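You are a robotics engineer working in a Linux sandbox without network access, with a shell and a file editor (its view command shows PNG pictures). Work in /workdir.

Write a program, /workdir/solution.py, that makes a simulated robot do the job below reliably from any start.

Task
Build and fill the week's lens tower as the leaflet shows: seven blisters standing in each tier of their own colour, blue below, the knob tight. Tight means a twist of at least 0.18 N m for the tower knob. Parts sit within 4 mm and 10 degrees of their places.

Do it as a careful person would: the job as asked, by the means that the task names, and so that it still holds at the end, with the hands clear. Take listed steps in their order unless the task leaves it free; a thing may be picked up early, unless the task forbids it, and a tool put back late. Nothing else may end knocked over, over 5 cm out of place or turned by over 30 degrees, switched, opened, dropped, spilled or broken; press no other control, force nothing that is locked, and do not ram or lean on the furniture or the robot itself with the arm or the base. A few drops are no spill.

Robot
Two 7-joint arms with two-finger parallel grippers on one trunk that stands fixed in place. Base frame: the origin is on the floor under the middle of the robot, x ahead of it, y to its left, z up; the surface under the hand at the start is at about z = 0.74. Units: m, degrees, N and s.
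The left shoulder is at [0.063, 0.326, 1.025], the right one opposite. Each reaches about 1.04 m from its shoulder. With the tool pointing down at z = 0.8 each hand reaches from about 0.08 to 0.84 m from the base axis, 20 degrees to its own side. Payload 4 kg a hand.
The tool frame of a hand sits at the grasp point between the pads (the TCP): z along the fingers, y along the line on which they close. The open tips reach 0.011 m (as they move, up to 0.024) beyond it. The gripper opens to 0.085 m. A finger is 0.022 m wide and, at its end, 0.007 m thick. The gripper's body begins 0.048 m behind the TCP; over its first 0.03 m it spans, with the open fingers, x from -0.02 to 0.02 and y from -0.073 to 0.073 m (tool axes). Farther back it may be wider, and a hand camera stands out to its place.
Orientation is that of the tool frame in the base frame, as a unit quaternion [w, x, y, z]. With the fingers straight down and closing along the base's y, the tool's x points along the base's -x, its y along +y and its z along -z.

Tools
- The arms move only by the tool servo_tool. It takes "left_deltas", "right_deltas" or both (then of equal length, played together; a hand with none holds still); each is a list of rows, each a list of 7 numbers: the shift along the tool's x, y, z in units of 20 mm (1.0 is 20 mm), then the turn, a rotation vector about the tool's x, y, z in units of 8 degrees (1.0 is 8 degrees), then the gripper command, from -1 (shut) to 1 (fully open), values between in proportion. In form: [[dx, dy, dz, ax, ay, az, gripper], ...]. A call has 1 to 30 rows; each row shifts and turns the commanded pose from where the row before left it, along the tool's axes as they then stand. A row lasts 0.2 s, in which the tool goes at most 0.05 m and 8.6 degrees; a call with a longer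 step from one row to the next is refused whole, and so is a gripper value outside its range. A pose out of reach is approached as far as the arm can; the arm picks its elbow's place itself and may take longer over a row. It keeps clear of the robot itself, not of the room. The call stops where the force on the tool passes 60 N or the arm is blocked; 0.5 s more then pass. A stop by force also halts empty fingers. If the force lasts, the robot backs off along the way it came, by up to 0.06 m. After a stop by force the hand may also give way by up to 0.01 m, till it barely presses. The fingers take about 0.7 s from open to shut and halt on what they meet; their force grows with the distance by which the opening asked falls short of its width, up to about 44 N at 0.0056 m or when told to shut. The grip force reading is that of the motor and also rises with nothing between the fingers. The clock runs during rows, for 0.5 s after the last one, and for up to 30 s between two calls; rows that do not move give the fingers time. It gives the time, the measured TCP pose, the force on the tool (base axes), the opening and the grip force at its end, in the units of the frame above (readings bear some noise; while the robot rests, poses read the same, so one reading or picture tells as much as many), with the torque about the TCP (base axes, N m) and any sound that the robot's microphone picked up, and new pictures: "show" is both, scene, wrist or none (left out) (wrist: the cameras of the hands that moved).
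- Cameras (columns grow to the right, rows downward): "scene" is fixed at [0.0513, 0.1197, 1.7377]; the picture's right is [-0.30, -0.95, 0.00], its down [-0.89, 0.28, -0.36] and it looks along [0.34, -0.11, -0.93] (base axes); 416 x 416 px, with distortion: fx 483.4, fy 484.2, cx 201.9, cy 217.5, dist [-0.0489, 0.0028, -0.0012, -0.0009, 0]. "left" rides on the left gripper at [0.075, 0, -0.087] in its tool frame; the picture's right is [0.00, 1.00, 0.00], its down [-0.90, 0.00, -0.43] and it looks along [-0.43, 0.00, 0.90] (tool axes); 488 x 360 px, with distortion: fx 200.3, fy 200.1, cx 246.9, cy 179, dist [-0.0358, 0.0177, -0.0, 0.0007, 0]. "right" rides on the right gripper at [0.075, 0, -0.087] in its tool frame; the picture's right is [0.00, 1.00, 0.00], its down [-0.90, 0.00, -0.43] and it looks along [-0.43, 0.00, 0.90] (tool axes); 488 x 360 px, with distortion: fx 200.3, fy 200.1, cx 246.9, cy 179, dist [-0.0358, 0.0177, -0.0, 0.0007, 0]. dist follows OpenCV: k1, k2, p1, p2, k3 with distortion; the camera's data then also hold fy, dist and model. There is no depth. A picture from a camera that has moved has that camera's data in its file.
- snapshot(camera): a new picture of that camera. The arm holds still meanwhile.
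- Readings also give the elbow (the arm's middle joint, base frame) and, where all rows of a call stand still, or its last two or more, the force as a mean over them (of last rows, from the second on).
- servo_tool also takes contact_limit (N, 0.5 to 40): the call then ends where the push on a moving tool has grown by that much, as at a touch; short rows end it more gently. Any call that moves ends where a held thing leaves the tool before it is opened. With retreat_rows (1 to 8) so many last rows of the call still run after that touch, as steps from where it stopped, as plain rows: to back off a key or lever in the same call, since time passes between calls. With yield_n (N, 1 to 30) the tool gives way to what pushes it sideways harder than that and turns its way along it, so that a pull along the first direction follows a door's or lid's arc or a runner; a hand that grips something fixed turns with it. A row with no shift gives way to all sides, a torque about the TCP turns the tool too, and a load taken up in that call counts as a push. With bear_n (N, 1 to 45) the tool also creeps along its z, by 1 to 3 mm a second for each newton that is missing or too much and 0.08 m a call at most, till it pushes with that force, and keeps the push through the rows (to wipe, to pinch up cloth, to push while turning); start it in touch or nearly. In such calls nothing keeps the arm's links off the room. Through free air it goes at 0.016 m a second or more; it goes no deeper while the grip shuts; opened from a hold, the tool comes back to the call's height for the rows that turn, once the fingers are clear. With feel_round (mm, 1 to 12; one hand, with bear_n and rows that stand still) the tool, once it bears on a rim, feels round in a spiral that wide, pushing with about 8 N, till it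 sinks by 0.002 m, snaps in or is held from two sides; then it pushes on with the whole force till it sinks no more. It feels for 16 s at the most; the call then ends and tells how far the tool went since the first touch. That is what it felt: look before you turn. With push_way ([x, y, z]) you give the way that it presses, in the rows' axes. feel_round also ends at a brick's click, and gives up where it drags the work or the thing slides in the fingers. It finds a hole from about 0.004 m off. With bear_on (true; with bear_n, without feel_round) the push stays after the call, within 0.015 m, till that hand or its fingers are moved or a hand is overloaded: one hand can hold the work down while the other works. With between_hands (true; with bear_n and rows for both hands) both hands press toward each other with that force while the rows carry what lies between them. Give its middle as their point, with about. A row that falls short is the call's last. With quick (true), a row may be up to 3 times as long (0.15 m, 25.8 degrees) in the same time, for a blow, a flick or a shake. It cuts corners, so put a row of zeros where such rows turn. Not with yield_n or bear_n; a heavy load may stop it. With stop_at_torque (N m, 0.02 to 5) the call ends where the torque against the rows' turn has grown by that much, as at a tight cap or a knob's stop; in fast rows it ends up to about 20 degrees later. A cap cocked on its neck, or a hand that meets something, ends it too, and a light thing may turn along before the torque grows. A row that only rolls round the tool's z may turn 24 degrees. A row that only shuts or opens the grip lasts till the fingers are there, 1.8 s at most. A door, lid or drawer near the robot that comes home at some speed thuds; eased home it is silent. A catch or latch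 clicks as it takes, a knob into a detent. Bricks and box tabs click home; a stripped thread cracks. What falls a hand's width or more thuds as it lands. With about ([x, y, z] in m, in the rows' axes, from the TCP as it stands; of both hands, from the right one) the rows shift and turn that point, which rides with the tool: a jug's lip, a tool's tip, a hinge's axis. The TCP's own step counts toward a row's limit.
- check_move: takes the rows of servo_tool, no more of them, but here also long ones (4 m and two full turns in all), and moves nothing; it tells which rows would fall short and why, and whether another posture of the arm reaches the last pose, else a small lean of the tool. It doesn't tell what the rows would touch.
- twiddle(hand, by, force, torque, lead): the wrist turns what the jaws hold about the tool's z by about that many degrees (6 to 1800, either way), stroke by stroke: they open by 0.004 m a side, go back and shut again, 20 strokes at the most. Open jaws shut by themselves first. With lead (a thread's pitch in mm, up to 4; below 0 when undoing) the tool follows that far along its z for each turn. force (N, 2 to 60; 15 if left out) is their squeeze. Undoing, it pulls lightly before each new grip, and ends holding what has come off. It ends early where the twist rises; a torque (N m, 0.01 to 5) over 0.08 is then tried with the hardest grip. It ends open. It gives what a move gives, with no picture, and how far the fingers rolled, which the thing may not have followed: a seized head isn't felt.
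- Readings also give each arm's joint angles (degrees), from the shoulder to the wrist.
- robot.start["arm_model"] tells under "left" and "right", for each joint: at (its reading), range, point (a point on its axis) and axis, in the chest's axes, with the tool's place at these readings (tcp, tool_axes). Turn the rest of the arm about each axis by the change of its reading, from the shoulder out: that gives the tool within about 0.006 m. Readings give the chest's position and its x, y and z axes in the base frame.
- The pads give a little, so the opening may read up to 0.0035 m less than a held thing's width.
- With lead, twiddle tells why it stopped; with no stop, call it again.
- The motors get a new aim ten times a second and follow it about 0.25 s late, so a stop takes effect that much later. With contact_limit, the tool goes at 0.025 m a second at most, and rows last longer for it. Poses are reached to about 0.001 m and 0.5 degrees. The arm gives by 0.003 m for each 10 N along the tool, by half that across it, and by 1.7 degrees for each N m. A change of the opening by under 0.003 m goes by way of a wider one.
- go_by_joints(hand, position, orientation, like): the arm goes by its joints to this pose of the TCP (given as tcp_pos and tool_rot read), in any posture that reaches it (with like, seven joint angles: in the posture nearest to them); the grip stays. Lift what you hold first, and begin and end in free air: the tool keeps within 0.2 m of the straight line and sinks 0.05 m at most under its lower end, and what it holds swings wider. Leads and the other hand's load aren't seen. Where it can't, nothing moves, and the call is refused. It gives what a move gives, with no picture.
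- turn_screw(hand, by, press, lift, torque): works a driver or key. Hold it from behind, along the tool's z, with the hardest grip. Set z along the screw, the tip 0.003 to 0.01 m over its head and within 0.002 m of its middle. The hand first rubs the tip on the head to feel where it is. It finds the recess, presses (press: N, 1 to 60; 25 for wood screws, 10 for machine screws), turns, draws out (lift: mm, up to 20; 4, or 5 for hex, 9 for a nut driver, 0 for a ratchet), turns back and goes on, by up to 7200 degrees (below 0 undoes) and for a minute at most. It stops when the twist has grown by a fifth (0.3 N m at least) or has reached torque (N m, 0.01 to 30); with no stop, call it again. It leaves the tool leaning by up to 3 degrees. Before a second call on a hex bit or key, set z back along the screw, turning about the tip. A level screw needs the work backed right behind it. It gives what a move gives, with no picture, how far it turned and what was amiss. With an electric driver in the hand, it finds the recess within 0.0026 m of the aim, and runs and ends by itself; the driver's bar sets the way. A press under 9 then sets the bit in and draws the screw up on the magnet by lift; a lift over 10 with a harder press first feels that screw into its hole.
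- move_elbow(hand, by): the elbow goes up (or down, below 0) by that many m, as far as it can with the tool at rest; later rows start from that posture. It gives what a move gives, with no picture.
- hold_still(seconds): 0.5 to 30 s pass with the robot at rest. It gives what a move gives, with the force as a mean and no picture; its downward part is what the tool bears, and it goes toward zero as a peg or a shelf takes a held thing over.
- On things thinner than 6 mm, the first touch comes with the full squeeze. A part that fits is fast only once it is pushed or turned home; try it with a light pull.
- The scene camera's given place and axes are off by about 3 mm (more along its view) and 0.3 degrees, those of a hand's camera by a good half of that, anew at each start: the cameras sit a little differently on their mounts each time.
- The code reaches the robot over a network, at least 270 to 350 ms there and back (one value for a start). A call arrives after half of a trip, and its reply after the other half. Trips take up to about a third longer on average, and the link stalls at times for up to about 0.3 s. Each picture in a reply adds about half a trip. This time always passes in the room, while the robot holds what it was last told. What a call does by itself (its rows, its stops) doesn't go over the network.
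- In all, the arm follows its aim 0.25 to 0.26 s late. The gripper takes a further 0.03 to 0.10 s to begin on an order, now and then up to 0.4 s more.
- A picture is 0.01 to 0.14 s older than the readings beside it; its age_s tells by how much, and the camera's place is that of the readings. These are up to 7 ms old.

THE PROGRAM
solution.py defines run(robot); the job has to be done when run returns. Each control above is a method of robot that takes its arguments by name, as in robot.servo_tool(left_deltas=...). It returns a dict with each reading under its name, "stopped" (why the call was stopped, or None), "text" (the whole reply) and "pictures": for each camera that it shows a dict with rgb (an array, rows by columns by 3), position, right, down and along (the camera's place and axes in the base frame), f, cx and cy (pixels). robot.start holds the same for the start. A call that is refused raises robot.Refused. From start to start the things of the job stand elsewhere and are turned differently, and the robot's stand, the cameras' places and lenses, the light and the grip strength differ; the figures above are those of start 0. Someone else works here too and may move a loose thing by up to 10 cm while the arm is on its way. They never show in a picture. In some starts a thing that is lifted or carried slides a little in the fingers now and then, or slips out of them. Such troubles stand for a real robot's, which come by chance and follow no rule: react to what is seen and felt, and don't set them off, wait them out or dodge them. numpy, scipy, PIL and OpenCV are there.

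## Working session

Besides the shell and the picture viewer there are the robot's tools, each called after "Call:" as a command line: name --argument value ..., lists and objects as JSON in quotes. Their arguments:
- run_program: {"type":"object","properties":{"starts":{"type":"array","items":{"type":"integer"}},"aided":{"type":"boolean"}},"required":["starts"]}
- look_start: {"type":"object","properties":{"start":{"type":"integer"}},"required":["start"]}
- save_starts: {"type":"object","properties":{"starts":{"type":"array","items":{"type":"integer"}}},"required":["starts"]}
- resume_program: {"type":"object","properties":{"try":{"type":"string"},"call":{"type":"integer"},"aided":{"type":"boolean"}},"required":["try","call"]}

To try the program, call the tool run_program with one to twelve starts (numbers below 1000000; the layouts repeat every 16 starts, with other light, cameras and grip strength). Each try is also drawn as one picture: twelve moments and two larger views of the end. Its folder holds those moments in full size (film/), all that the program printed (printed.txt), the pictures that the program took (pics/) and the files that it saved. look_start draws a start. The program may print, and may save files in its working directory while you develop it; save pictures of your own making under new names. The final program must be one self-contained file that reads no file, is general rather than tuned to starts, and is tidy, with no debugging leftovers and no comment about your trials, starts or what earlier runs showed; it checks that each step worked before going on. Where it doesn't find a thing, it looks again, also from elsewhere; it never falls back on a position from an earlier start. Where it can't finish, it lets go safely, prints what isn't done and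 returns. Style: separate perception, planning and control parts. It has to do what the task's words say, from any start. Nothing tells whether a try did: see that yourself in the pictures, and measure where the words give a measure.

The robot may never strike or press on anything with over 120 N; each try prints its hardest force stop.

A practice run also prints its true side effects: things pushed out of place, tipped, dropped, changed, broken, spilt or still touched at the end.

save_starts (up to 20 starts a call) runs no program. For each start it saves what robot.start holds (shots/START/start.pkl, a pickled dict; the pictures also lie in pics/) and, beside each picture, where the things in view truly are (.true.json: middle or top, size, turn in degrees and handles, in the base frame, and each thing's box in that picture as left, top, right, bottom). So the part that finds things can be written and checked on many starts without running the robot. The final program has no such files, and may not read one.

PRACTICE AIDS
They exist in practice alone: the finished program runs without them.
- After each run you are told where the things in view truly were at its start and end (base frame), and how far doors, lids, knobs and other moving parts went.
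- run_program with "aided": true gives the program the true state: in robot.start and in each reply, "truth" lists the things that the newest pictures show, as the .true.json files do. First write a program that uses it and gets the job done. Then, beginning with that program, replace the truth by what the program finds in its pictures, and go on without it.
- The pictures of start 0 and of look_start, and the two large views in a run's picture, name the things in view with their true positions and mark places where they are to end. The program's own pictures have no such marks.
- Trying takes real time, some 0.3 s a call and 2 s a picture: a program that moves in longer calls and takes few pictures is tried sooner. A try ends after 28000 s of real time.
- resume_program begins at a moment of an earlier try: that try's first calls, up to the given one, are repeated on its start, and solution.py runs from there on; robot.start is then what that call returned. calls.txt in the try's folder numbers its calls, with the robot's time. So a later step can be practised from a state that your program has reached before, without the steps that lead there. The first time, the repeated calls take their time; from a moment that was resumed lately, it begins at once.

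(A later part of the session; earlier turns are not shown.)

Call:
run_program --starts '[130,131,132,133,134,135,136,137,138,139,140,141]' --aided true

```text
start 130: the program ran to its end; ended at 556 s after 285 calls; force stops 0; side effects: none; picture: runs/029_start130/film.png
truly, at the start (base frame, m): tower foot middle [0.531, 0.0, 0.829], turned -90.0 degrees; blue tier middle [0.567, 0.184, 0.765], turned 94.0 degrees; spacer ring middle [0.59, 0.28, 0.761], turned -90.0 degrees; blue lens blister middle [0.435, 0.115, 0.775], turned 0.0 degrees; blue lens blister middle [0.435, 0.167, 0.775], turned 0.0 degrees; blue lens blister middle [0.435, 0.219, 0.775], turned 0.0 degrees; blue lens blister middle [0.435, 0.271, 0.775], turned 0.0 degrees; blue lens blister middle [0.355, 0.141, 0.775], turned 0.0 degrees; blue lens blister middle [0.355, 0.193, 0.775], turned 0.0 degrees; blue lens blister middle [0.355, 0.245, 0.775], turned 0.0 degrees; purple tier middle [0.596, -0.36, 0.762], turned -107.0 degrees; spacer ring middle [0.399, -0.333, 0.757], turned 56.0 degrees; purple lens blister middle [0.436, -0.115, 0.775], turned -180.0 degrees; purple lens blister middle [0.436, -0.167, 0.775], turned -180.0 degrees; purple lens blister middle [0.436, -0.219, 0.775], turned -180.0 degrees; purple lens blister middle [0.436, -0.271, 0.775], turned -180.0 degrees
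truly, at the end (base frame, m): tower foot middle [0.53, 0.0, 0.829], turned -90.0 degrees; blue tier middle [0.567, 0.184, 0.765], turned 94.0 degrees; spacer ring middle [0.59, 0.28, 0.761], turned -90.0 degrees; blue lens blister middle [0.435, 0.115, 0.775], turned 0.0 degrees; blue lens blister middle [0.435, 0.167, 0.775], turned 0.0 degrees; blue lens blister middle [0.355, 0.141, 0.775], turned 0.0 degrees; blue lens blister middle [0.355, 0.193, 0.775], turned 0.0 degrees; blue lens blister middle [0.355, 0.245, 0.775], turned 0.0 degrees; purple tier middle [0.531, 0.0, 0.781], turned -90.0 degrees; spacer ring middle [0.399, -0.333, 0.757], turned 56.0 degrees; purple lens blister middle [0.567, 0.017, 0.791], turned 26.0 degrees; purple lens blister middle [0.567, -0.018, 0.791], turned -26.0 degrees; purple lens blister middle [0.529, -0.031, 0.788], turned 96.0 degrees; purple lens blister middle [0.436, -0.271, 0.775], turned -180.0 degrees; purple lens blister middle [0.356, -0.141, 0.775], turned -180.0 degrees; purple lens blister middle [0.356, -0.193, 0.775], turned -180.0 degrees
the purple blister slipped out of the right hand
the purple blister slipped out of the right hand
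test drop
enough

start 131: the program ran to its end; ended at 552 s after 266 calls; force stops 0; side effects: none; picture: runs/029_start131/film.png
truly, at the start (base frame, m): tower foot middle [0.471, 0.0, 0.829], turned -90.0 degrees; blue tier middle [0.518, 0.165, 0.765], turned 83.0 degrees; spacer ring middle [0.462, 0.297, 0.761], turned -177.0 degrees; blue lens blister middle [0.376, 0.115, 0.775], turned 0.0 degrees; blue lens blister middle [0.376, 0.167, 0.775], turned 0.0 degrees; blue lens blister middle [0.376, 0.219, 0.775], turned 0.0 degrees; blue lens blister middle [0.376, 0.271, 0.775], turned 0.0 degrees; blue lens blister middle [0.296, 0.141, 0.775], turned 0.0 degrees; blue lens blister middle [0.296, 0.193, 0.775], turned 0.0 degrees; blue lens blister middle [0.296, 0.245, 0.775], turned 0.0 degrees; purple tier middle [0.496, -0.168, 0.765], turned -90.0 degrees; spacer ring middle [0.25, -0.307, 0.761], turned 158.0 degrees; purple lens blister middle [0.376, -0.115, 0.775], turned -180.0 degrees; purple lens blister middle [0.376, -0.167, 0.775], turned -180.0 degrees; purple lens blister middle [0.376, -0.219, 0.775], turned -180.0 degrees; purple lens blister middle [0.376, -0.271, 0.775], turned -180.0 degrees
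truly, at the end (base frame, m): tower foot middle [0.471, 0.0, 0.829], turned -90.0 degrees; blue tier middle [0.471, 0.001, 0.781], turned 64.0 degrees; spacer ring middle [0.462, 0.297, 0.761], turned -177.0 degrees; blue lens blister middle [0.507, -0.016, 0.791], turned -26.0 degrees; blue lens blister middle [0.479, -0.038, 0.791], turned -77.0 degrees; blue lens blister middle [0.446, -0.03, 0.791], turned -128.0 degrees; blue lens blister middle [0.428, 0.014, 0.788], turned 112.0 degrees; blue lens blister middle [0.296, 0.141, 0.775], turned 0.0 degrees; blue lens blister middle [0.296, 0.193, 0.775], turned 0.0 degrees; blue lens blister middle [0.296, 0.245, 0.775], turned 0.0 degrees; purple tier middle [0.496, -0.168, 0.765], turned -90.0 degrees; spacer ring middle [0.25, -0.307, 0.761], turned 158.0 degrees; purple lens blister middle [0.376, -0.115, 0.775], turned -180.0 degrees; purple lens blister middle [0.376, -0.167, 0.775], turned -180.0 degrees; purple lens blister middle [0.376, -0.219, 0.775], turned -180.0 degrees; purple lens blister middle [0.376, -0.271, 0.775], turned -180.0 degrees
the blue blister slipped out of the left hand
there is no room to grip the blue blister
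test drop
enough

start 132: the program ran to its end; ended at 398 s after 212 calls; force stops 0; side effects: none; picture: runs/029_start132/film.png
truly, at the start (base frame, m): tower foot middle [0.471, 0.05, 0.829], turned -90.0 degrees; blue tier middle [0.496, 0.218, 0.765], turned -90.0 degrees; spacer ring middle [0.557, 0.332, 0.761], turned -113.0 degrees; blue lens blister middle [0.376, 0.165, 0.775], turned 0.0 degrees; blue lens blister middle [0.376, 0.217, 0.775], turned 0.0 degrees; blue lens blister middle [0.376, 0.269, 0.775], turned 0.0 degrees; blue lens blister middle [0.376, 0.321, 0.775], turned 0.0 degrees; blue lens blister middle [0.296, 0.191, 0.775], turned 0.0 degrees; blue lens blister middle [0.296, 0.243, 0.775], turned 0.0 degrees; blue lens blister middle [0.296, 0.295, 0.775], turned 0.0 degrees; purple tier middle [0.496, -0.118, 0.765], turned -90.0 degrees; spacer ring middle [0.276, -0.282, 0.757], turned -147.0 degrees; purple lens blister middle [0.376, -0.065, 0.775], turned -180.0 degrees; purple lens blister middle [0.376, -0.117, 0.775], turned -180.0 degrees; purple lens blister middle [0.376, -0.169, 0.775], turned -180.0 degrees; purple lens blister middle [0.376, -0.221, 0.775], turned -180.0 degrees
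truly, at the end (base frame, m): tower foot middle [0.471, 0.05, 0.829], turned -90.0 degrees; blue tier middle [0.471, 0.05, 0.781], turned -90.0 degrees; spacer ring middle [0.557, 0.332, 0.761], turned -113.0 degrees; blue lens blister middle [0.508, 0.033, 0.791], turned -25.0 degrees; blue lens blister middle [0.48, 0.011, 0.791], turned -77.0 degrees; blue lens blister middle [0.438, 0.012, 0.807], turned -116.0 degrees; blue lens blister middle [0.296, 0.191, 0.775], turned 0.0 degrees; blue lens blister middle [0.296, 0.243, 0.775], turned 0.0 degrees; blue lens blister middle [0.296, 0.295, 0.775], turned 0.0 degrees; purple tier middle [0.496, -0.118, 0.765], turned -90.0 degrees; spacer ring middle [0.276, -0.282, 0.757], turned -147.0 degrees; purple lens blister middle [0.376, -0.065, 0.775], turned -180.0 degrees; purple lens blister middle [0.376, -0.117, 0.775], turned -180.0 degrees; purple lens blister middle [0.376, -0.169, 0.775], turned -180.0 degrees; purple lens blister middle [0.376, -0.221, 0.775], turned -180.0 degrees; purple lens blister middle [0.296, -0.091, 0.775], turned -180.0 degrees
test drop
enough

start 133: the program ran to its end; ended at 443 s after 222 calls; force stops 0; side effects: none; picture: runs/029_start133/film.png
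truly, at the start (base frame, m): tower foot middle [0.521, 0.0, 0.829], turned -90.0 degrees; blue tier middle [0.546, 0.168, 0.765], turned -90.0 degrees; spacer ring middle [0.51, 0.279, 0.761], turned -122.0 degrees; blue lens blister middle [0.426, 0.115, 0.775], turned 0.0 degrees; blue lens blister middle [0.426, 0.167, 0.775], turned 0.0 degrees; blue lens blister middle [0.426, 0.219, 0.775], turned 0.0 degrees; blue lens blister middle [0.426, 0.271, 0.775], turned 0.0 degrees; blue lens blister middle [0.346, 0.141, 0.775], turned 0.0 degrees; blue lens blister middle [0.346, 0.193, 0.775], turned 0.0 degrees; blue lens blister middle [0.346, 0.245, 0.775], turned 0.0 degrees; purple tier middle [0.548, -0.25, 0.765], turned -90.0 degrees; spacer ring middle [0.423, -0.35, 0.753], turned -97.0 degrees; purple lens blister middle [0.426, -0.115, 0.775], turned -180.0 degrees; purple lens blister middle [0.426, -0.167, 0.775], turned -180.0 degrees; purple lens blister middle [0.426, -0.219, 0.775], turned -180.0 degrees; purple lens blister middle [0.426, -0.271, 0.775], turned -180.0 degrees
truly, at the end (base frame, m): tower foot middle [0.521, 0.0, 0.829], turned -90.0 degrees; blue tier middle [0.546, 0.168, 0.765], turned -90.0 degrees; spacer ring middle [0.51, 0.279, 0.761], turned -122.0 degrees; blue lens blister middle [0.426, 0.115, 0.775], turned 0.0 degrees; blue lens blister middle [0.426, 0.167, 0.775], turned 0.0 degrees; blue lens blister middle [0.426, 0.219, 0.775], turned 0.0 degrees; blue lens blister middle [0.426, 0.271, 0.775], turned 0.0 degrees; blue lens blister middle [0.346, 0.141, 0.775], turned 0.0 degrees; blue lens blister middle [0.346, 0.193, 0.775], turned 0.0 degrees; blue lens blister middle [0.346, 0.245, 0.775],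 turned 0.0 degrees; purple tier middle [0.521, 0.0, 0.781], turned -41.0 degrees; spacer ring middle [0.423, -0.35, 0.753], turned -97.0 degrees; purple lens blister middle [0.558, 0.016, 0.791], turned 24.0 degrees; purple lens blister middle [0.55, -0.029, 0.807], turned -59.0 degrees; purple lens blister middle [0.426, -0.219, 0.775], turned -180.0 degrees; purple lens blister middle [0.426, -0.271, 0.775], turned -180.0 degrees
test drop
enough

start 134: the program ran to its end; ended at 375 s after 207 calls; force stops 0; side effects: none; picture: runs/029_start134/film.png
truly, at the start (base frame, m): tower foot middle [0.471, 0.05, 0.829], turned -90.0 degrees; blue tier middle [0.496, 0.267, 0.765], turned -74.0 degrees; spacer ring middle [0.305, 0.331, 0.761], turned 19.0 degrees; blue lens blister middle [0.376, 0.165, 0.775], turned 0.0 degrees; blue lens blister middle [0.376, 0.217, 0.775], turned 0.0 degrees; blue lens blister middle [0.376, 0.269, 0.775], turned 0.0 degrees; blue lens blister middle [0.376, 0.321, 0.775], turned 0.0 degrees; blue lens blister middle [0.296, 0.191, 0.775], turned 0.0 degrees; blue lens blister middle [0.296, 0.243, 0.775], turned 0.0 degrees; blue lens blister middle [0.296, 0.295, 0.775], turned 0.0 degrees; purple tier middle [0.496, -0.118, 0.765], turned -90.0 degrees; spacer ring middle [0.56, -0.264, 0.761], turned 96.0 degrees; purple lens blister middle [0.376, -0.065, 0.775], turned 180.0 degrees; purple lens blister middle [0.376, -0.117, 0.775], turned 180.0 degrees; purple lens blister middle [0.376, -0.169, 0.775], turned 180.0 degrees; purple lens blister middle [0.376, -0.221, 0.775], turned 180.0 degrees
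truly, at the end (base frame, m): tower foot middle [0.471, 0.05, 0.829], turned -90.0 degrees; blue tier middle [0.471, 0.05, 0.781], turned -89.0 degrees; spacer ring middle [0.305, 0.331, 0.761], turned 19.0 degrees; blue lens blister middle [0.376, 0.165, 0.775], turned 0.0 degrees; blue lens blister middle [0.376, 0.217, 0.775], turned 0.0 degrees; blue lens blister middle [0.376, 0.269, 0.775], turned 0.0 degrees; blue lens blister middle [0.376, 0.321, 0.775], turned 0.0 degrees; blue lens blister middle [0.507, 0.033, 0.791], turned -25.0 degrees; blue lens blister middle [0.48, 0.011, 0.791], turned -77.0 degrees; blue lens blister middle [0.435, 0.027, 0.788], turned -136.0 degrees; purple tier middle [0.496, -0.118, 0.765], turned -90.0 degrees; spacer ring middle [0.56, -0.264, 0.761], turned 96.0 degrees; purple lens blister middle [0.376, -0.065, 0.775], turned -180.0 degrees; purple lens blister middle [0.376, -0.117, 0.775], turned -180.0 degrees; purple lens blister middle [0.376, -0.169, 0.775], turned -180.0 degrees; purple lens blister middle [0.376, -0.221, 0.775], turned -180.0 degrees
test drop
enough

start 135: the program ran to its end; ended at 516 s after 259 calls; force stops 0; side effects: none; picture: runs/029_start135/film.png
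truly, at the start (base frame, m): tower foot middle [0.471, 0.05, 0.829], turned -90.0 degrees; blue tier middle [0.511, 0.227, 0.765], turned -70.0 degrees; spacer ring middle [0.484, 0.343, 0.761], turned 141.0 degrees; blue lens blister middle [0.376, 0.165, 0.775], turned 0.0 degrees; blue lens blister middle [0.376, 0.217, 0.775], turned 0.0 degrees; blue lens blister middle [0.376, 0.269, 0.775], turned 0.0 degrees; blue lens blister middle [0.376, 0.321, 0.775], turned 0.0 degrees; blue lens blister middle [0.296, 0.191, 0.775], turned 0.0 degrees; blue lens blister middle [0.296, 0.243, 0.775], turned 0.0 degrees; blue lens blister middle [0.296, 0.295, 0.775], turned 0.0 degrees; purple tier middle [0.496, -0.118, 0.765], turned -90.0 degrees; spacer ring middle [0.268, -0.282, 0.757], turned -19.0 degrees; purple lens blister middle [0.376, -0.065, 0.775], turned -180.0 degrees; purple lens blister middle [0.376, -0.117, 0.775], turned -180.0 degrees; purple lens blister middle [0.376, -0.169, 0.775], turned -180.0 degrees; purple lens blister middle [0.376, -0.221, 0.775], turned -180.0 degrees
truly, at the end (base frame, m): tower foot middle [0.471, 0.05, 0.829], turned -90.0 degrees; blue tier middle [0.511, 0.227, 0.765], turned -70.0 degrees; spacer ring middle [0.484, 0.343, 0.761], turned 141.0 degrees; blue lens blister middle [0.376, 0.165, 0.775], turned 0.0 degrees; blue lens blister middle [0.376, 0.269, 0.775], turned 0.0 degrees; blue lens blister middle [0.376, 0.321, 0.775], turned 0.0 degrees; blue lens blister middle [0.296, 0.191, 0.775], turned 0.0 degrees; blue lens blister middle [0.296, 0.243, 0.775], turned 0.0 degrees; blue lens blister middle [0.296, 0.295, 0.775], turned 0.0 degrees; purple tier middle [0.471, 0.05, 0.781], turned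 -90.0 degrees; spacer ring middle [0.268, -0.282, 0.757], turned -19.0 degrees; purple lens blister middle [0.428, 0.032, 0.807], turned -128.0 degrees; purple lens blister middle [0.376, -0.117, 0.775], turned -180.0 degrees; purple lens blister middle [0.376, -0.169, 0.775], turned -180.0 degrees; purple lens blister middle [0.376, -0.221, 0.775], turned -180.0 degrees; purple lens blister middle [0.508, 0.067, 0.791], turned 26.0 degrees
test drop
enough

start 136: the program ran to its end; ended at 627 s after 308 calls; force stops 0; side effects: none; picture: runs/029_start136/film.png
truly, at the start (base frame, m): tower foot middle [0.571, 0.05, 0.829], turned -90.0 degrees; blue tier middle [0.596, 0.218, 0.765], turned -90.0 degrees; spacer ring middle [0.683, 0.317, 0.757], turned 13.0 degrees; blue lens blister middle [0.476, 0.165, 0.775], turned 0.0 degrees; blue lens blister middle [0.476, 0.217, 0.775], turned 0.0 degrees; blue lens blister middle [0.476, 0.269, 0.775], turned 0.0 degrees; blue lens blister middle [0.476, 0.321, 0.775], turned 0.0 degrees; blue lens blister middle [0.396, 0.191, 0.775], turned 0.0 degrees; blue lens blister middle [0.396, 0.243, 0.775], turned 0.0 degrees; blue lens blister middle [0.396, 0.295, 0.775], turned 0.0 degrees; purple tier middle [0.596, -0.118, 0.765], turned -90.0 degrees; spacer ring middle [0.384, -0.243, 0.761], turned -178.0 degrees; purple lens blister middle [0.476, -0.065, 0.775], turned -180.0 degrees; purple lens blister middle [0.476, -0.117, 0.775], turned -180.0 degrees; purple lens blister middle [0.476, -0.169, 0.775], turned -180.0 degrees; purple lens blister middle [0.476, -0.221, 0.775], turned -180.0 degrees
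truly, at the end (base frame, m): tower foot middle [0.571, 0.051, 0.829], turned -90.0 degrees; blue tier middle [0.571, 0.051, 0.781], turned -90.0 degrees; spacer ring middle [0.683, 0.317, 0.757], turned 13.0 degrees; blue lens blister middle [0.606, 0.034, 0.791], turned -27.0 degrees; blue lens blister middle [0.58, 0.012, 0.791], turned -78.0 degrees; blue lens blister middle [0.546, 0.02, 0.791], turned -129.0 degrees; blue lens blister middle [0.55, 0.086, 0.788], turned 128.0 degrees; blue lens blister middle [0.396, 0.191, 0.775], turned 0.0 degrees; blue lens blister middle [0.396, 0.243, 0.775], turned 0.0 degrees; blue lens blister middle [0.396, 0.295, 0.775], turned 0.0 degrees; purple tier middle [0.596, -0.118, 0.765], turned -90.0 degrees; spacer ring middle [0.384, -0.243, 0.761], turned -178.0 degrees; purple lens blister middle [0.476, -0.065, 0.775], turned -180.0 degrees; purple lens blister middle [0.476, -0.117, 0.775], turned -180.0 degrees; purple lens blister middle [0.476, -0.169, 0.775], turned -180.0 degrees; purple lens blister middle [0.476, -0.221, 0.775], turned -180.0 degrees
test drop
there is no room to grip the blue blister
test drop
enough

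start 137: the program ran to its end; ended at 733 s after 352 calls; force stops 0; side effects: none; picture: runs/029_start137/film.png
truly, at the start (base frame, m): tower foot middle [0.456, -0.038, 0.829], turned 2.0 degrees; blue tier middle [0.496, 0.118, 0.765], turned -90.0 degrees; spacer ring middle [0.579, 0.23, 0.759], turned 125.0 degrees; blue lens blister middle [0.376, 0.065, 0.775], turned 0.0 degrees; blue lens blister middle [0.376, 0.117, 0.775], turned 0.0 degrees; blue lens blister middle [0.376, 0.169, 0.775], turned 0.0 degrees; blue lens blister middle [0.376, 0.221, 0.775], turned 0.0 degrees; blue lens blister middle [0.296, 0.091, 0.775], turned 0.0 degrees; blue lens blister middle [0.296, 0.143, 0.775], turned 0.0 degrees; blue lens blister middle [0.296, 0.195, 0.775], turned 0.0 degrees; purple tier middle [0.496, -0.218, 0.765], turned -90.0 degrees; spacer ring middle [0.403, -0.426, 0.753], turned -75.0 degrees; purple lens blister middle [0.376, -0.165, 0.775], turned -180.0 degrees; purple lens blister middle [0.376, -0.217, 0.775], turned -180.0 degrees; purple lens blister middle [0.376, -0.269, 0.775], turned -180.0 degrees; purple lens blister middle [0.376, -0.321, 0.775], turned -180.0 degrees
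truly, at the end (base frame, m): tower foot middle [0.456, -0.038, 0.829], turned 2.0 degrees; blue tier middle [0.496, 0.118, 0.765], turned -90.0 degrees; spacer ring middle [0.579, 0.23, 0.759], turned 125.0 degrees; blue lens blister middle [0.376, 0.065, 0.775], turned 0.0 degrees; blue lens blister middle [0.376, 0.117, 0.775], turned 0.0 degrees; blue lens blister middle [0.376, 0.169, 0.775], turned 0.0 degrees; blue lens blister middle [0.376, 0.221, 0.775], turned 0.0 degrees; blue lens blister middle [0.296, 0.091, 0.775], turned 0.0 degrees; blue lens blister middle [0.296, 0.143, 0.775], turned 0.0 degrees; blue lens blister middle [0.296, 0.195, 0.775], turned 0.0 degrees; purple tier middle [0.456, -0.038, 0.781], turned -48.0 degrees; spacer ring middle [0.403, -0.426, 0.753], turned -75.0 degrees; purple lens blister middle [0.495, -0.027, 0.791], turned 14.0 degrees; purple lens blister middle [0.489, -0.061, 0.791], turned -35.0 degrees; purple lens blister middle [0.415, -0.067, 0.788], turned -115.0 degrees; purple lens blister middle [0.376, -0.321, 0.775], turned -180.0 degrees
the purple blister slipped out of the right hand
the purple blister slipped out of the right hand
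there is no room to grip the purple blister
test drop
enough

start 138: the program ran to its end; ended at 359 s after 186 calls; force stops 0; side effects: none; picture: runs/029_start138/film.png
truly, at the start (base frame, m): tower foot middle [0.471, 0.05, 0.829], turned -90.0 degrees; blue tier middle [0.483, 0.236, 0.765], turned -84.0 degrees; spacer ring middle [0.549, 0.34, 0.761], turned -63.0 degrees; blue lens blister middle [0.376, 0.165, 0.775], turned 0.0 degrees; blue lens blister middle [0.376, 0.217, 0.775], turned 0.0 degrees; blue lens blister middle [0.376, 0.269, 0.775], turned 0.0 degrees; blue lens blister middle [0.376, 0.321, 0.775], turned 0.0 degrees; blue lens blister middle [0.296, 0.191, 0.775], turned 0.0 degrees; blue lens blister middle [0.296, 0.243, 0.775], turned 0.0 degrees; blue lens blister middle [0.296, 0.295, 0.775], turned 0.0 degrees; purple tier middle [0.496, -0.118, 0.765], turned -90.0 degrees; spacer ring middle [0.518, -0.375, 0.753], turned -81.0 degrees; purple lens blister middle [0.376, -0.065, 0.775], turned -180.0 degrees; purple lens blister middle [0.376, -0.117, 0.775], turned -180.0 degrees; purple lens blister middle [0.376, -0.169, 0.775], turned -180.0 degrees; purple lens blister middle [0.376, -0.221, 0.775], turned -180.0 degrees
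truly, at the end (base frame, m): tower foot middle [0.471, 0.05, 0.829], turned -90.0 degrees; blue tier middle [0.483, 0.236, 0.765], turned -84.0 degrees; spacer ring middle [0.549, 0.34, 0.761], turned -63.0 degrees; blue lens blister middle [0.376, 0.165, 0.775], turned 0.0 degrees; blue lens blister middle [0.376, 0.217, 0.775], turned 0.0 degrees; blue lens blister middle [0.376, 0.269, 0.775], turned 0.0 degrees; blue lens blister middle [0.376, 0.321, 0.775], turned 0.0 degrees; blue lens blister middle [0.296, 0.191, 0.775], turned 0.0 degrees; blue lens blister middle [0.296, 0.243, 0.775], turned 0.0 degrees; blue lens blister middle [0.296, 0.295, 0.775], turned 0.0 degrees; purple tier middle [0.471, 0.05, 0.781], turned -38.0 degrees; spacer ring middle [0.518, -0.375, 0.753], turned -81.0 degrees; purple lens blister middle [0.376, -0.065, 0.775], turned -180.0 degrees; purple lens blister middle [0.376, -0.117, 0.775], turned -180.0 degrees; purple lens blister middle [0.376, -0.169, 0.775], turned -180.0 degrees; purple lens blister middle [0.376, -0.221, 0.775], turned -180.0 degrees
test drop
enough

start 139: the program ran to its end; ended at 507 s after 258 calls; force stops 0; side effects: none; picture: runs/029_start139/film.png
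truly, at the start (base frame, m): tower foot middle [0.594, -0.054, 0.829], turned 13.0 degrees; blue tier middle [0.596, 0.118, 0.765], turned -90.0 degrees; spacer ring middle [0.656, 0.216, 0.761], turned -172.0 degrees; blue lens blister middle [0.476, 0.065, 0.775], turned 0.0 degrees; blue lens blister middle [0.476, 0.117, 0.775], turned 0.0 degrees; blue lens blister middle [0.476, 0.169, 0.775], turned 0.0 degrees; blue lens blister middle [0.476, 0.221, 0.775], turned 0.0 degrees; blue lens blister middle [0.396, 0.091, 0.775], turned 0.0 degrees; blue lens blister middle [0.396, 0.143, 0.775], turned 0.0 degrees; blue lens blister middle [0.396, 0.195, 0.775], turned 0.0 degrees; purple tier middle [0.685, -0.375, 0.763], turned -156.0 degrees; spacer ring middle [0.384, -0.408, 0.753], turned -123.0 degrees; purple lens blister middle [0.476, -0.165, 0.775], turned -180.0 degrees; purple lens blister middle [0.476, -0.217, 0.775], turned -180.0 degrees; purple lens blister middle [0.476, -0.269, 0.775], turned -180.0 degrees; purple lens blister middle [0.476, -0.321, 0.775], turned -180.0 degrees
truly, at the end (base frame, m): tower foot middle [0.594, -0.054, 0.829], turned 13.0 degrees; blue tier middle [0.594, -0.054, 0.781], turned -38.0 degrees; spacer ring middle [0.656, 0.216, 0.761], turned -172.0 degrees; blue lens blister middle [0.554, -0.053, 0.791], turned -180.0 degrees; blue lens blister middle [0.621, -0.029, 0.788], turned 43.0 degrees; blue lens blister middle [0.476, 0.169, 0.775], turned 0.0 degrees; blue lens blister middle [0.476, 0.221, 0.775], turned 0.0 degrees; blue lens blister middle [0.631, -0.071, 0.791], turned -26.0 degrees; blue lens blister middle [0.569, -0.085, 0.791], turned -129.0 degrees; purple tier middle [0.685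, -0.375, 0.763], turned -156.0 degrees; spacer ring middle [0.384, -0.408, 0.753], turned -123.0 degrees; purple lens blister middle [0.476, -0.165, 0.775], turned -180.0 degrees; purple lens blister middle [0.476, -0.217, 0.775], turned -180.0 degrees; purple lens blister middle [0.476, -0.269, 0.775], turned -180.0 degrees; purple lens blister middle [0.476, -0.321, 0.775], turned -180.0 degrees; purple lens blister middle [0.396, -0.191, 0.775], turned -180.0 degrees
test drop
enough

start 140: the program ran to its end; ended at 866 s after 428 calls; force stops 0; side effects: none; picture: runs/029_start140/film.png
truly, at the start (base frame, m): tower foot middle [0.521, 0.05, 0.829], turned -90.0 degrees; blue tier middle [0.555, 0.216, 0.765], turned -63.0 degrees; spacer ring middle [0.305, 0.331, 0.761], turned 99.0 degrees; blue lens blister middle [0.426, 0.165, 0.775], turned 0.0 degrees; blue lens blister middle [0.426, 0.217, 0.775], turned 0.0 degrees; blue lens blister middle [0.426, 0.269, 0.775], turned 0.0 degrees; blue lens blister middle [0.426, 0.321, 0.775], turned 0.0 degrees; blue lens blister middle [0.346, 0.191, 0.775], turned 0.0 degrees; blue lens blister middle [0.346, 0.243, 0.775], turned 0.0 degrees; blue lens blister middle [0.346, 0.295, 0.775], turned 0.0 degrees; purple tier middle [0.546, -0.118, 0.765], turned -90.0 degrees; spacer ring middle [0.301, -0.219, 0.761], turned -166.0 degrees; purple lens blister middle [0.426, -0.065, 0.775], turned 180.0 degrees; purple lens blister middle [0.426, -0.117, 0.775], turned 180.0 degrees; purple lens blister middle [0.426, -0.169, 0.775], turned 180.0 degrees; purple lens blister middle [0.426, -0.221, 0.775], turned 180.0 degrees
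truly, at the end (base frame, m): tower foot middle [0.521, 0.05, 0.829], turned -90.0 degrees; blue tier middle [0.555, 0.216, 0.765], turned -63.0 degrees; spacer ring middle [0.305, 0.331, 0.761], turned 99.0 degrees; blue lens blister middle [0.426, 0.165, 0.775], turned 0.0 degrees; blue lens blister middle [0.426, 0.217, 0.775], turned 0.0 degrees; blue lens blister middle [0.426, 0.269, 0.775], turned 0.0 degrees; blue lens blister middle [0.426, 0.321, 0.775], turned 0.0 degrees; blue lens blister middle [0.346, 0.191, 0.775], turned 0.0 degrees; blue lens blister middle [0.346, 0.243, 0.775], turned 0.0 degrees; blue lens blister middle [0.346, 0.295, 0.775], turned 0.0 degrees; purple tier middle [0.521, 0.051, 0.781], turned -39.0 degrees; spacer ring middle [0.301, -0.219, 0.761], turned -166.0 degrees; purple lens blister middle [0.426, -0.065, 0.775], turned -180.0 degrees; purple lens blister middle [0.426, -0.117, 0.775], turned -180.0 degrees; purple lens blister middle [0.426, -0.169, 0.775], turned -180.0 degrees; purple lens blister middle [0.426, -0.221, 0.775], turned -180.0 degrees
the purple tier slipped out of the right hand
test drop
there is no room to grip the purple blister
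the purple blister slipped out of the right hand
test drop
enough

start 141: the program ran to its end; ended at 461 s after 257 calls; force stops 0; side effects: none; picture: runs/029_start141/film.png
truly, at the start (base frame, m): tower foot middle [0.521, 0.05, 0.829], turned -90.0 degrees; blue tier middle [0.56, 0.227, 0.765], turned -5.0 degrees; spacer ring middle [0.494, 0.322, 0.761], turned 15.0 degrees; blue lens blister middle [0.426, 0.165, 0.775], turned 0.0 degrees; blue lens blister middle [0.426, 0.217, 0.775], turned 0.0 degrees; blue lens blister middle [0.426, 0.269, 0.775], turned 0.0 degrees; blue lens blister middle [0.426, 0.321, 0.775], turned 0.0 degrees; blue lens blister middle [0.346, 0.191, 0.775], turned 0.0 degrees; blue lens blister middle [0.346, 0.243, 0.775], turned 0.0 degrees; blue lens blister middle [0.346, 0.295, 0.775], turned 0.0 degrees; purple tier middle [0.546, -0.118, 0.765], turned -90.0 degrees; spacer ring middle [0.517, -0.227, 0.761], turned 24.0 degrees; purple lens blister middle [0.426, -0.065, 0.775], turned -180.0 degrees; purple lens blister middle [0.426, -0.117, 0.775], turned -180.0 degrees; purple lens blister middle [0.426, -0.169, 0.775], turned -180.0 degrees; purple lens blister middle [0.426, -0.221, 0.775], turned -180.0 degrees
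truly, at the end (base frame, m): tower foot middle [0.521, 0.05, 0.829], turned -90.0 degrees; blue tier middle [0.52, 0.05, 0.781], turned -39.0 degrees; spacer ring middle [0.494, 0.322, 0.761], turned 15.0 degrees; blue lens blister middle [0.556, 0.034, 0.791], turned -26.0 degrees; blue lens blister middle [0.529, 0.011, 0.791], turned -77.0 degrees; blue lens blister middle [0.495, 0.019, 0.791], turned -129.0 degrees; blue lens blister middle [0.48, 0.05, 0.791], turned 180.0 degrees; blue lens blister middle [0.517, 0.09, 0.807], turned 74.0 degrees; blue lens blister middle [0.346, 0.243, 0.775], turned 0.0 degrees; blue lens blister middle [0.346, 0.295, 0.775], turned 0.0 degrees; purple tier middle [0.546, -0.118, 0.765], turned -90.0 degrees; spacer ring middle [0.517, -0.227, 0.761], turned 24.0 degrees; purple lens blister middle [0.426, -0.065, 0.775], turned -180.0 degrees; purple lens blister middle [0.426, -0.117, 0.775], turned -180.0 degrees; purple lens blister middle [0.426, -0.169, 0.775], turned -180.0 degrees; purple lens blister middle [0.426, -0.221, 0.775], turned -180.0 degrees
test drop
enough
```

```bash
cd /workdir && ls && wc -l src/*.py && cat tmp/n.sh && ls tries 2>/dev/null | tail -15
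```

```text
dev
pics
runs
shots
solution.py
src
start0
tmp
   185 src/a_geometry.py
   273 src/b_views.py
   262 src/c_shapes.py
   214 src/d_search.py
   254 src/d_stray.py
   321 src/e_planning.py
   228 src/f_control.py
   663 src/g_job.py
  2400 total
#!/bin/bash
# n.sh run pattern [width]
grep -v "blister?\|recognise\| lean [0-9]* gap" /workdir/runs/$1/notes.txt | grep -e "$2" | cut -c1-${3:-150}
```

```bash
cd /workdir && ls runs | tail -14; for s in 131 136 137 140; do echo == $s; tmp/n.sh 029_start$s "drawn\|find again\|PRINT" 170 | tail -12; done
```

```text
028_start128
028_start129
029_start130
029_start131
029_start132
029_start133
029_start134
029_start135
029_start136
029_start137
029_start138
029_start139
029_start140
029_start141
== 131
[167 305 p36 w8] PRINT the blue blister slipped out of the left hand
[180 332 p40 w9] find again blue blister [375.3 270.9 763. ] 3 ('(374.9 264.8 767.7 y152.7 t90.0)', False)
[180 332 p40 w9] PRINT there is no room to grip the blue blister
[185 359 p40 w9] drawn [11.7  9.4  0. ] (373.9 286.9 797.3 y-120.0 t158.0) (384.4 294.3 796.1 y-120.1 t158.0) [-0.6  0.2  4. ] [386.2 297.2 767.7]
[195 376 p43 w10] find again blue blister [386.2 297.2 763. ] 3 ('(376.1 264.7 769.0 y-12.4 t90.0)', False)
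[221 434 p44 w11] PRINT test drop
[235 470 p48 w12] find again blue blister [448.1  35.3 798. ] 3 None
[244 501 p51 w13] find again blue blister [448.1  35.3 798. ] 3 None
[266 551 p57 w14] PRINT enough
== 136
[175 319 p36 w8] PRINT test drop
[193 365 p41 w9] find again blue blister [524.2  60.4 798. ] 3 ('(521.5 120.8 755.3 y7.2 t93.4)', False)
[193 365 p41 w9] PRINT there is no room to grip the blue blister
[198 393 p41 w10] drawn [-6.5 13.5  0. ] (530.9 133.5 783.5 y-150.0 t172.0) (525.3 145.1 781.5 y-150.3 t172.0) [ 0.2 -1.6  3.1] [530.9 150.8 753.9]
[208 410 p44 w11] find again blue blister [530.9 150.8 798. ] 3 ('(521.1 120.8 752.8 y-55.6 t90.0)', False)
[235 477 p47 w12] find again blue blister [600. 205. 798.] 3 ('(587.4 184.8 752.1 y178.5 t90.0)', False)
[258 536 p48 w13] PRINT test drop
[275 571 p53 w14] find again blue blister [532.9  65.8 798. ] 3 None
[284 591 p56 w14] find again blue blister [532.9  65.8 798. ] 3 None
[308 627 p60 w15] PRINT enough
== 137
[203 365 p35 w9] PRINT the purple blister slipped out of the right hand
[216 385 p39 w10] find again purple blister [ 524.  -167.6  763. ] 3 ('(524.7 -167.6 748.0 y120.4 t0.0)', True)
[224 398 p40 w10] PRINT the purple blister slipped out of the right hand
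[237 422 p44 w11] find again purple blister [ 524.4 -168.3  763. ] 3 ('(529.6 -163.6 751.4 y95.2 t90.0)', False)
[237 422 p44 w11] PRINT there is no room to grip the purple blister
[242 445 p44 w11] drawn [11.7  9.4  0. ] (553.0 -158.1 780.0 y-60.0 t172.0) (564.7 -150.5 777.7 y-60.2 t172.3) [0.4 0.5 1.2] [ 561.  -142.3  751.4]
[252 464 p47 w12] find again purple blister [ 561.  -142.3  763. ] 3 ('(529.0 -164.1 751.6 y-57.4 t90.0)', False)
[275 524 p50 w13] find again purple blister [ 525. -185.  763.] 3 ('(514.2 -205.8 751.0 y150.0 t90.0)', False)
[302 600 p51 w15] PRINT test drop
[323 648 p56 w16] find again purple blister [445.9 -85.5 798. ] 3 None
[332 678 p59 w16] find again purple blister [445.9 -85.5 798. ] 3 None
[352 732 p65 w17] PRINT enough
== 140
[236 453 p48 w11] find again purple blister [513.4   4.4 798. ] 3 ('(472.6 8.8 773.9 y123.4 t120.5)', False)
[260 501 p52 w12] PRINT there is no room to grip the purple blister
[265 528 p52 w13] drawn [-6.5 13.5  0. ] (459.9 -8.8 792.8 y-60.0 t172.0) (455.5 1.0 793.8 y-60.0 t172.0) [-0.5 -4.   5.8] [449.7  11.3 762.2]
[275 548 p55 w14] find again purple blister [449.7  11.3 798. ] 3 ('(468.2 15.9 773.4 y117.3 t121.0)', False)
[284 572 p58 w14] find again purple blister [449.7  11.3 798. ] 3 ('(469.0 16.5 773.0 y122.8 t118.8)', False)
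[332 671 p65 w16] find again purple blister [315. -35. 798.] 3 ('(337.9 -35.6 751.1 y24.5 t90.0)', False)
[354 723 p66 w17] PRINT the purple blister slipped out of the right hand
[367 746 p70 w18] find again purple blister [314.7 -34.1 798. ] 3 ('(314.8 -34.6 748.0 y-0.9 t0.0)', True)
[377 770 p71 w18] PRINT test drop
[393 795 p76 w19] find again purple blister [522.8   2.1 798. ] 3 None
[403 818 p79 w19] find again purple blister [522.8   2.1 798. ] 3 None
[428 866 p83 w20] PRINT enough
```

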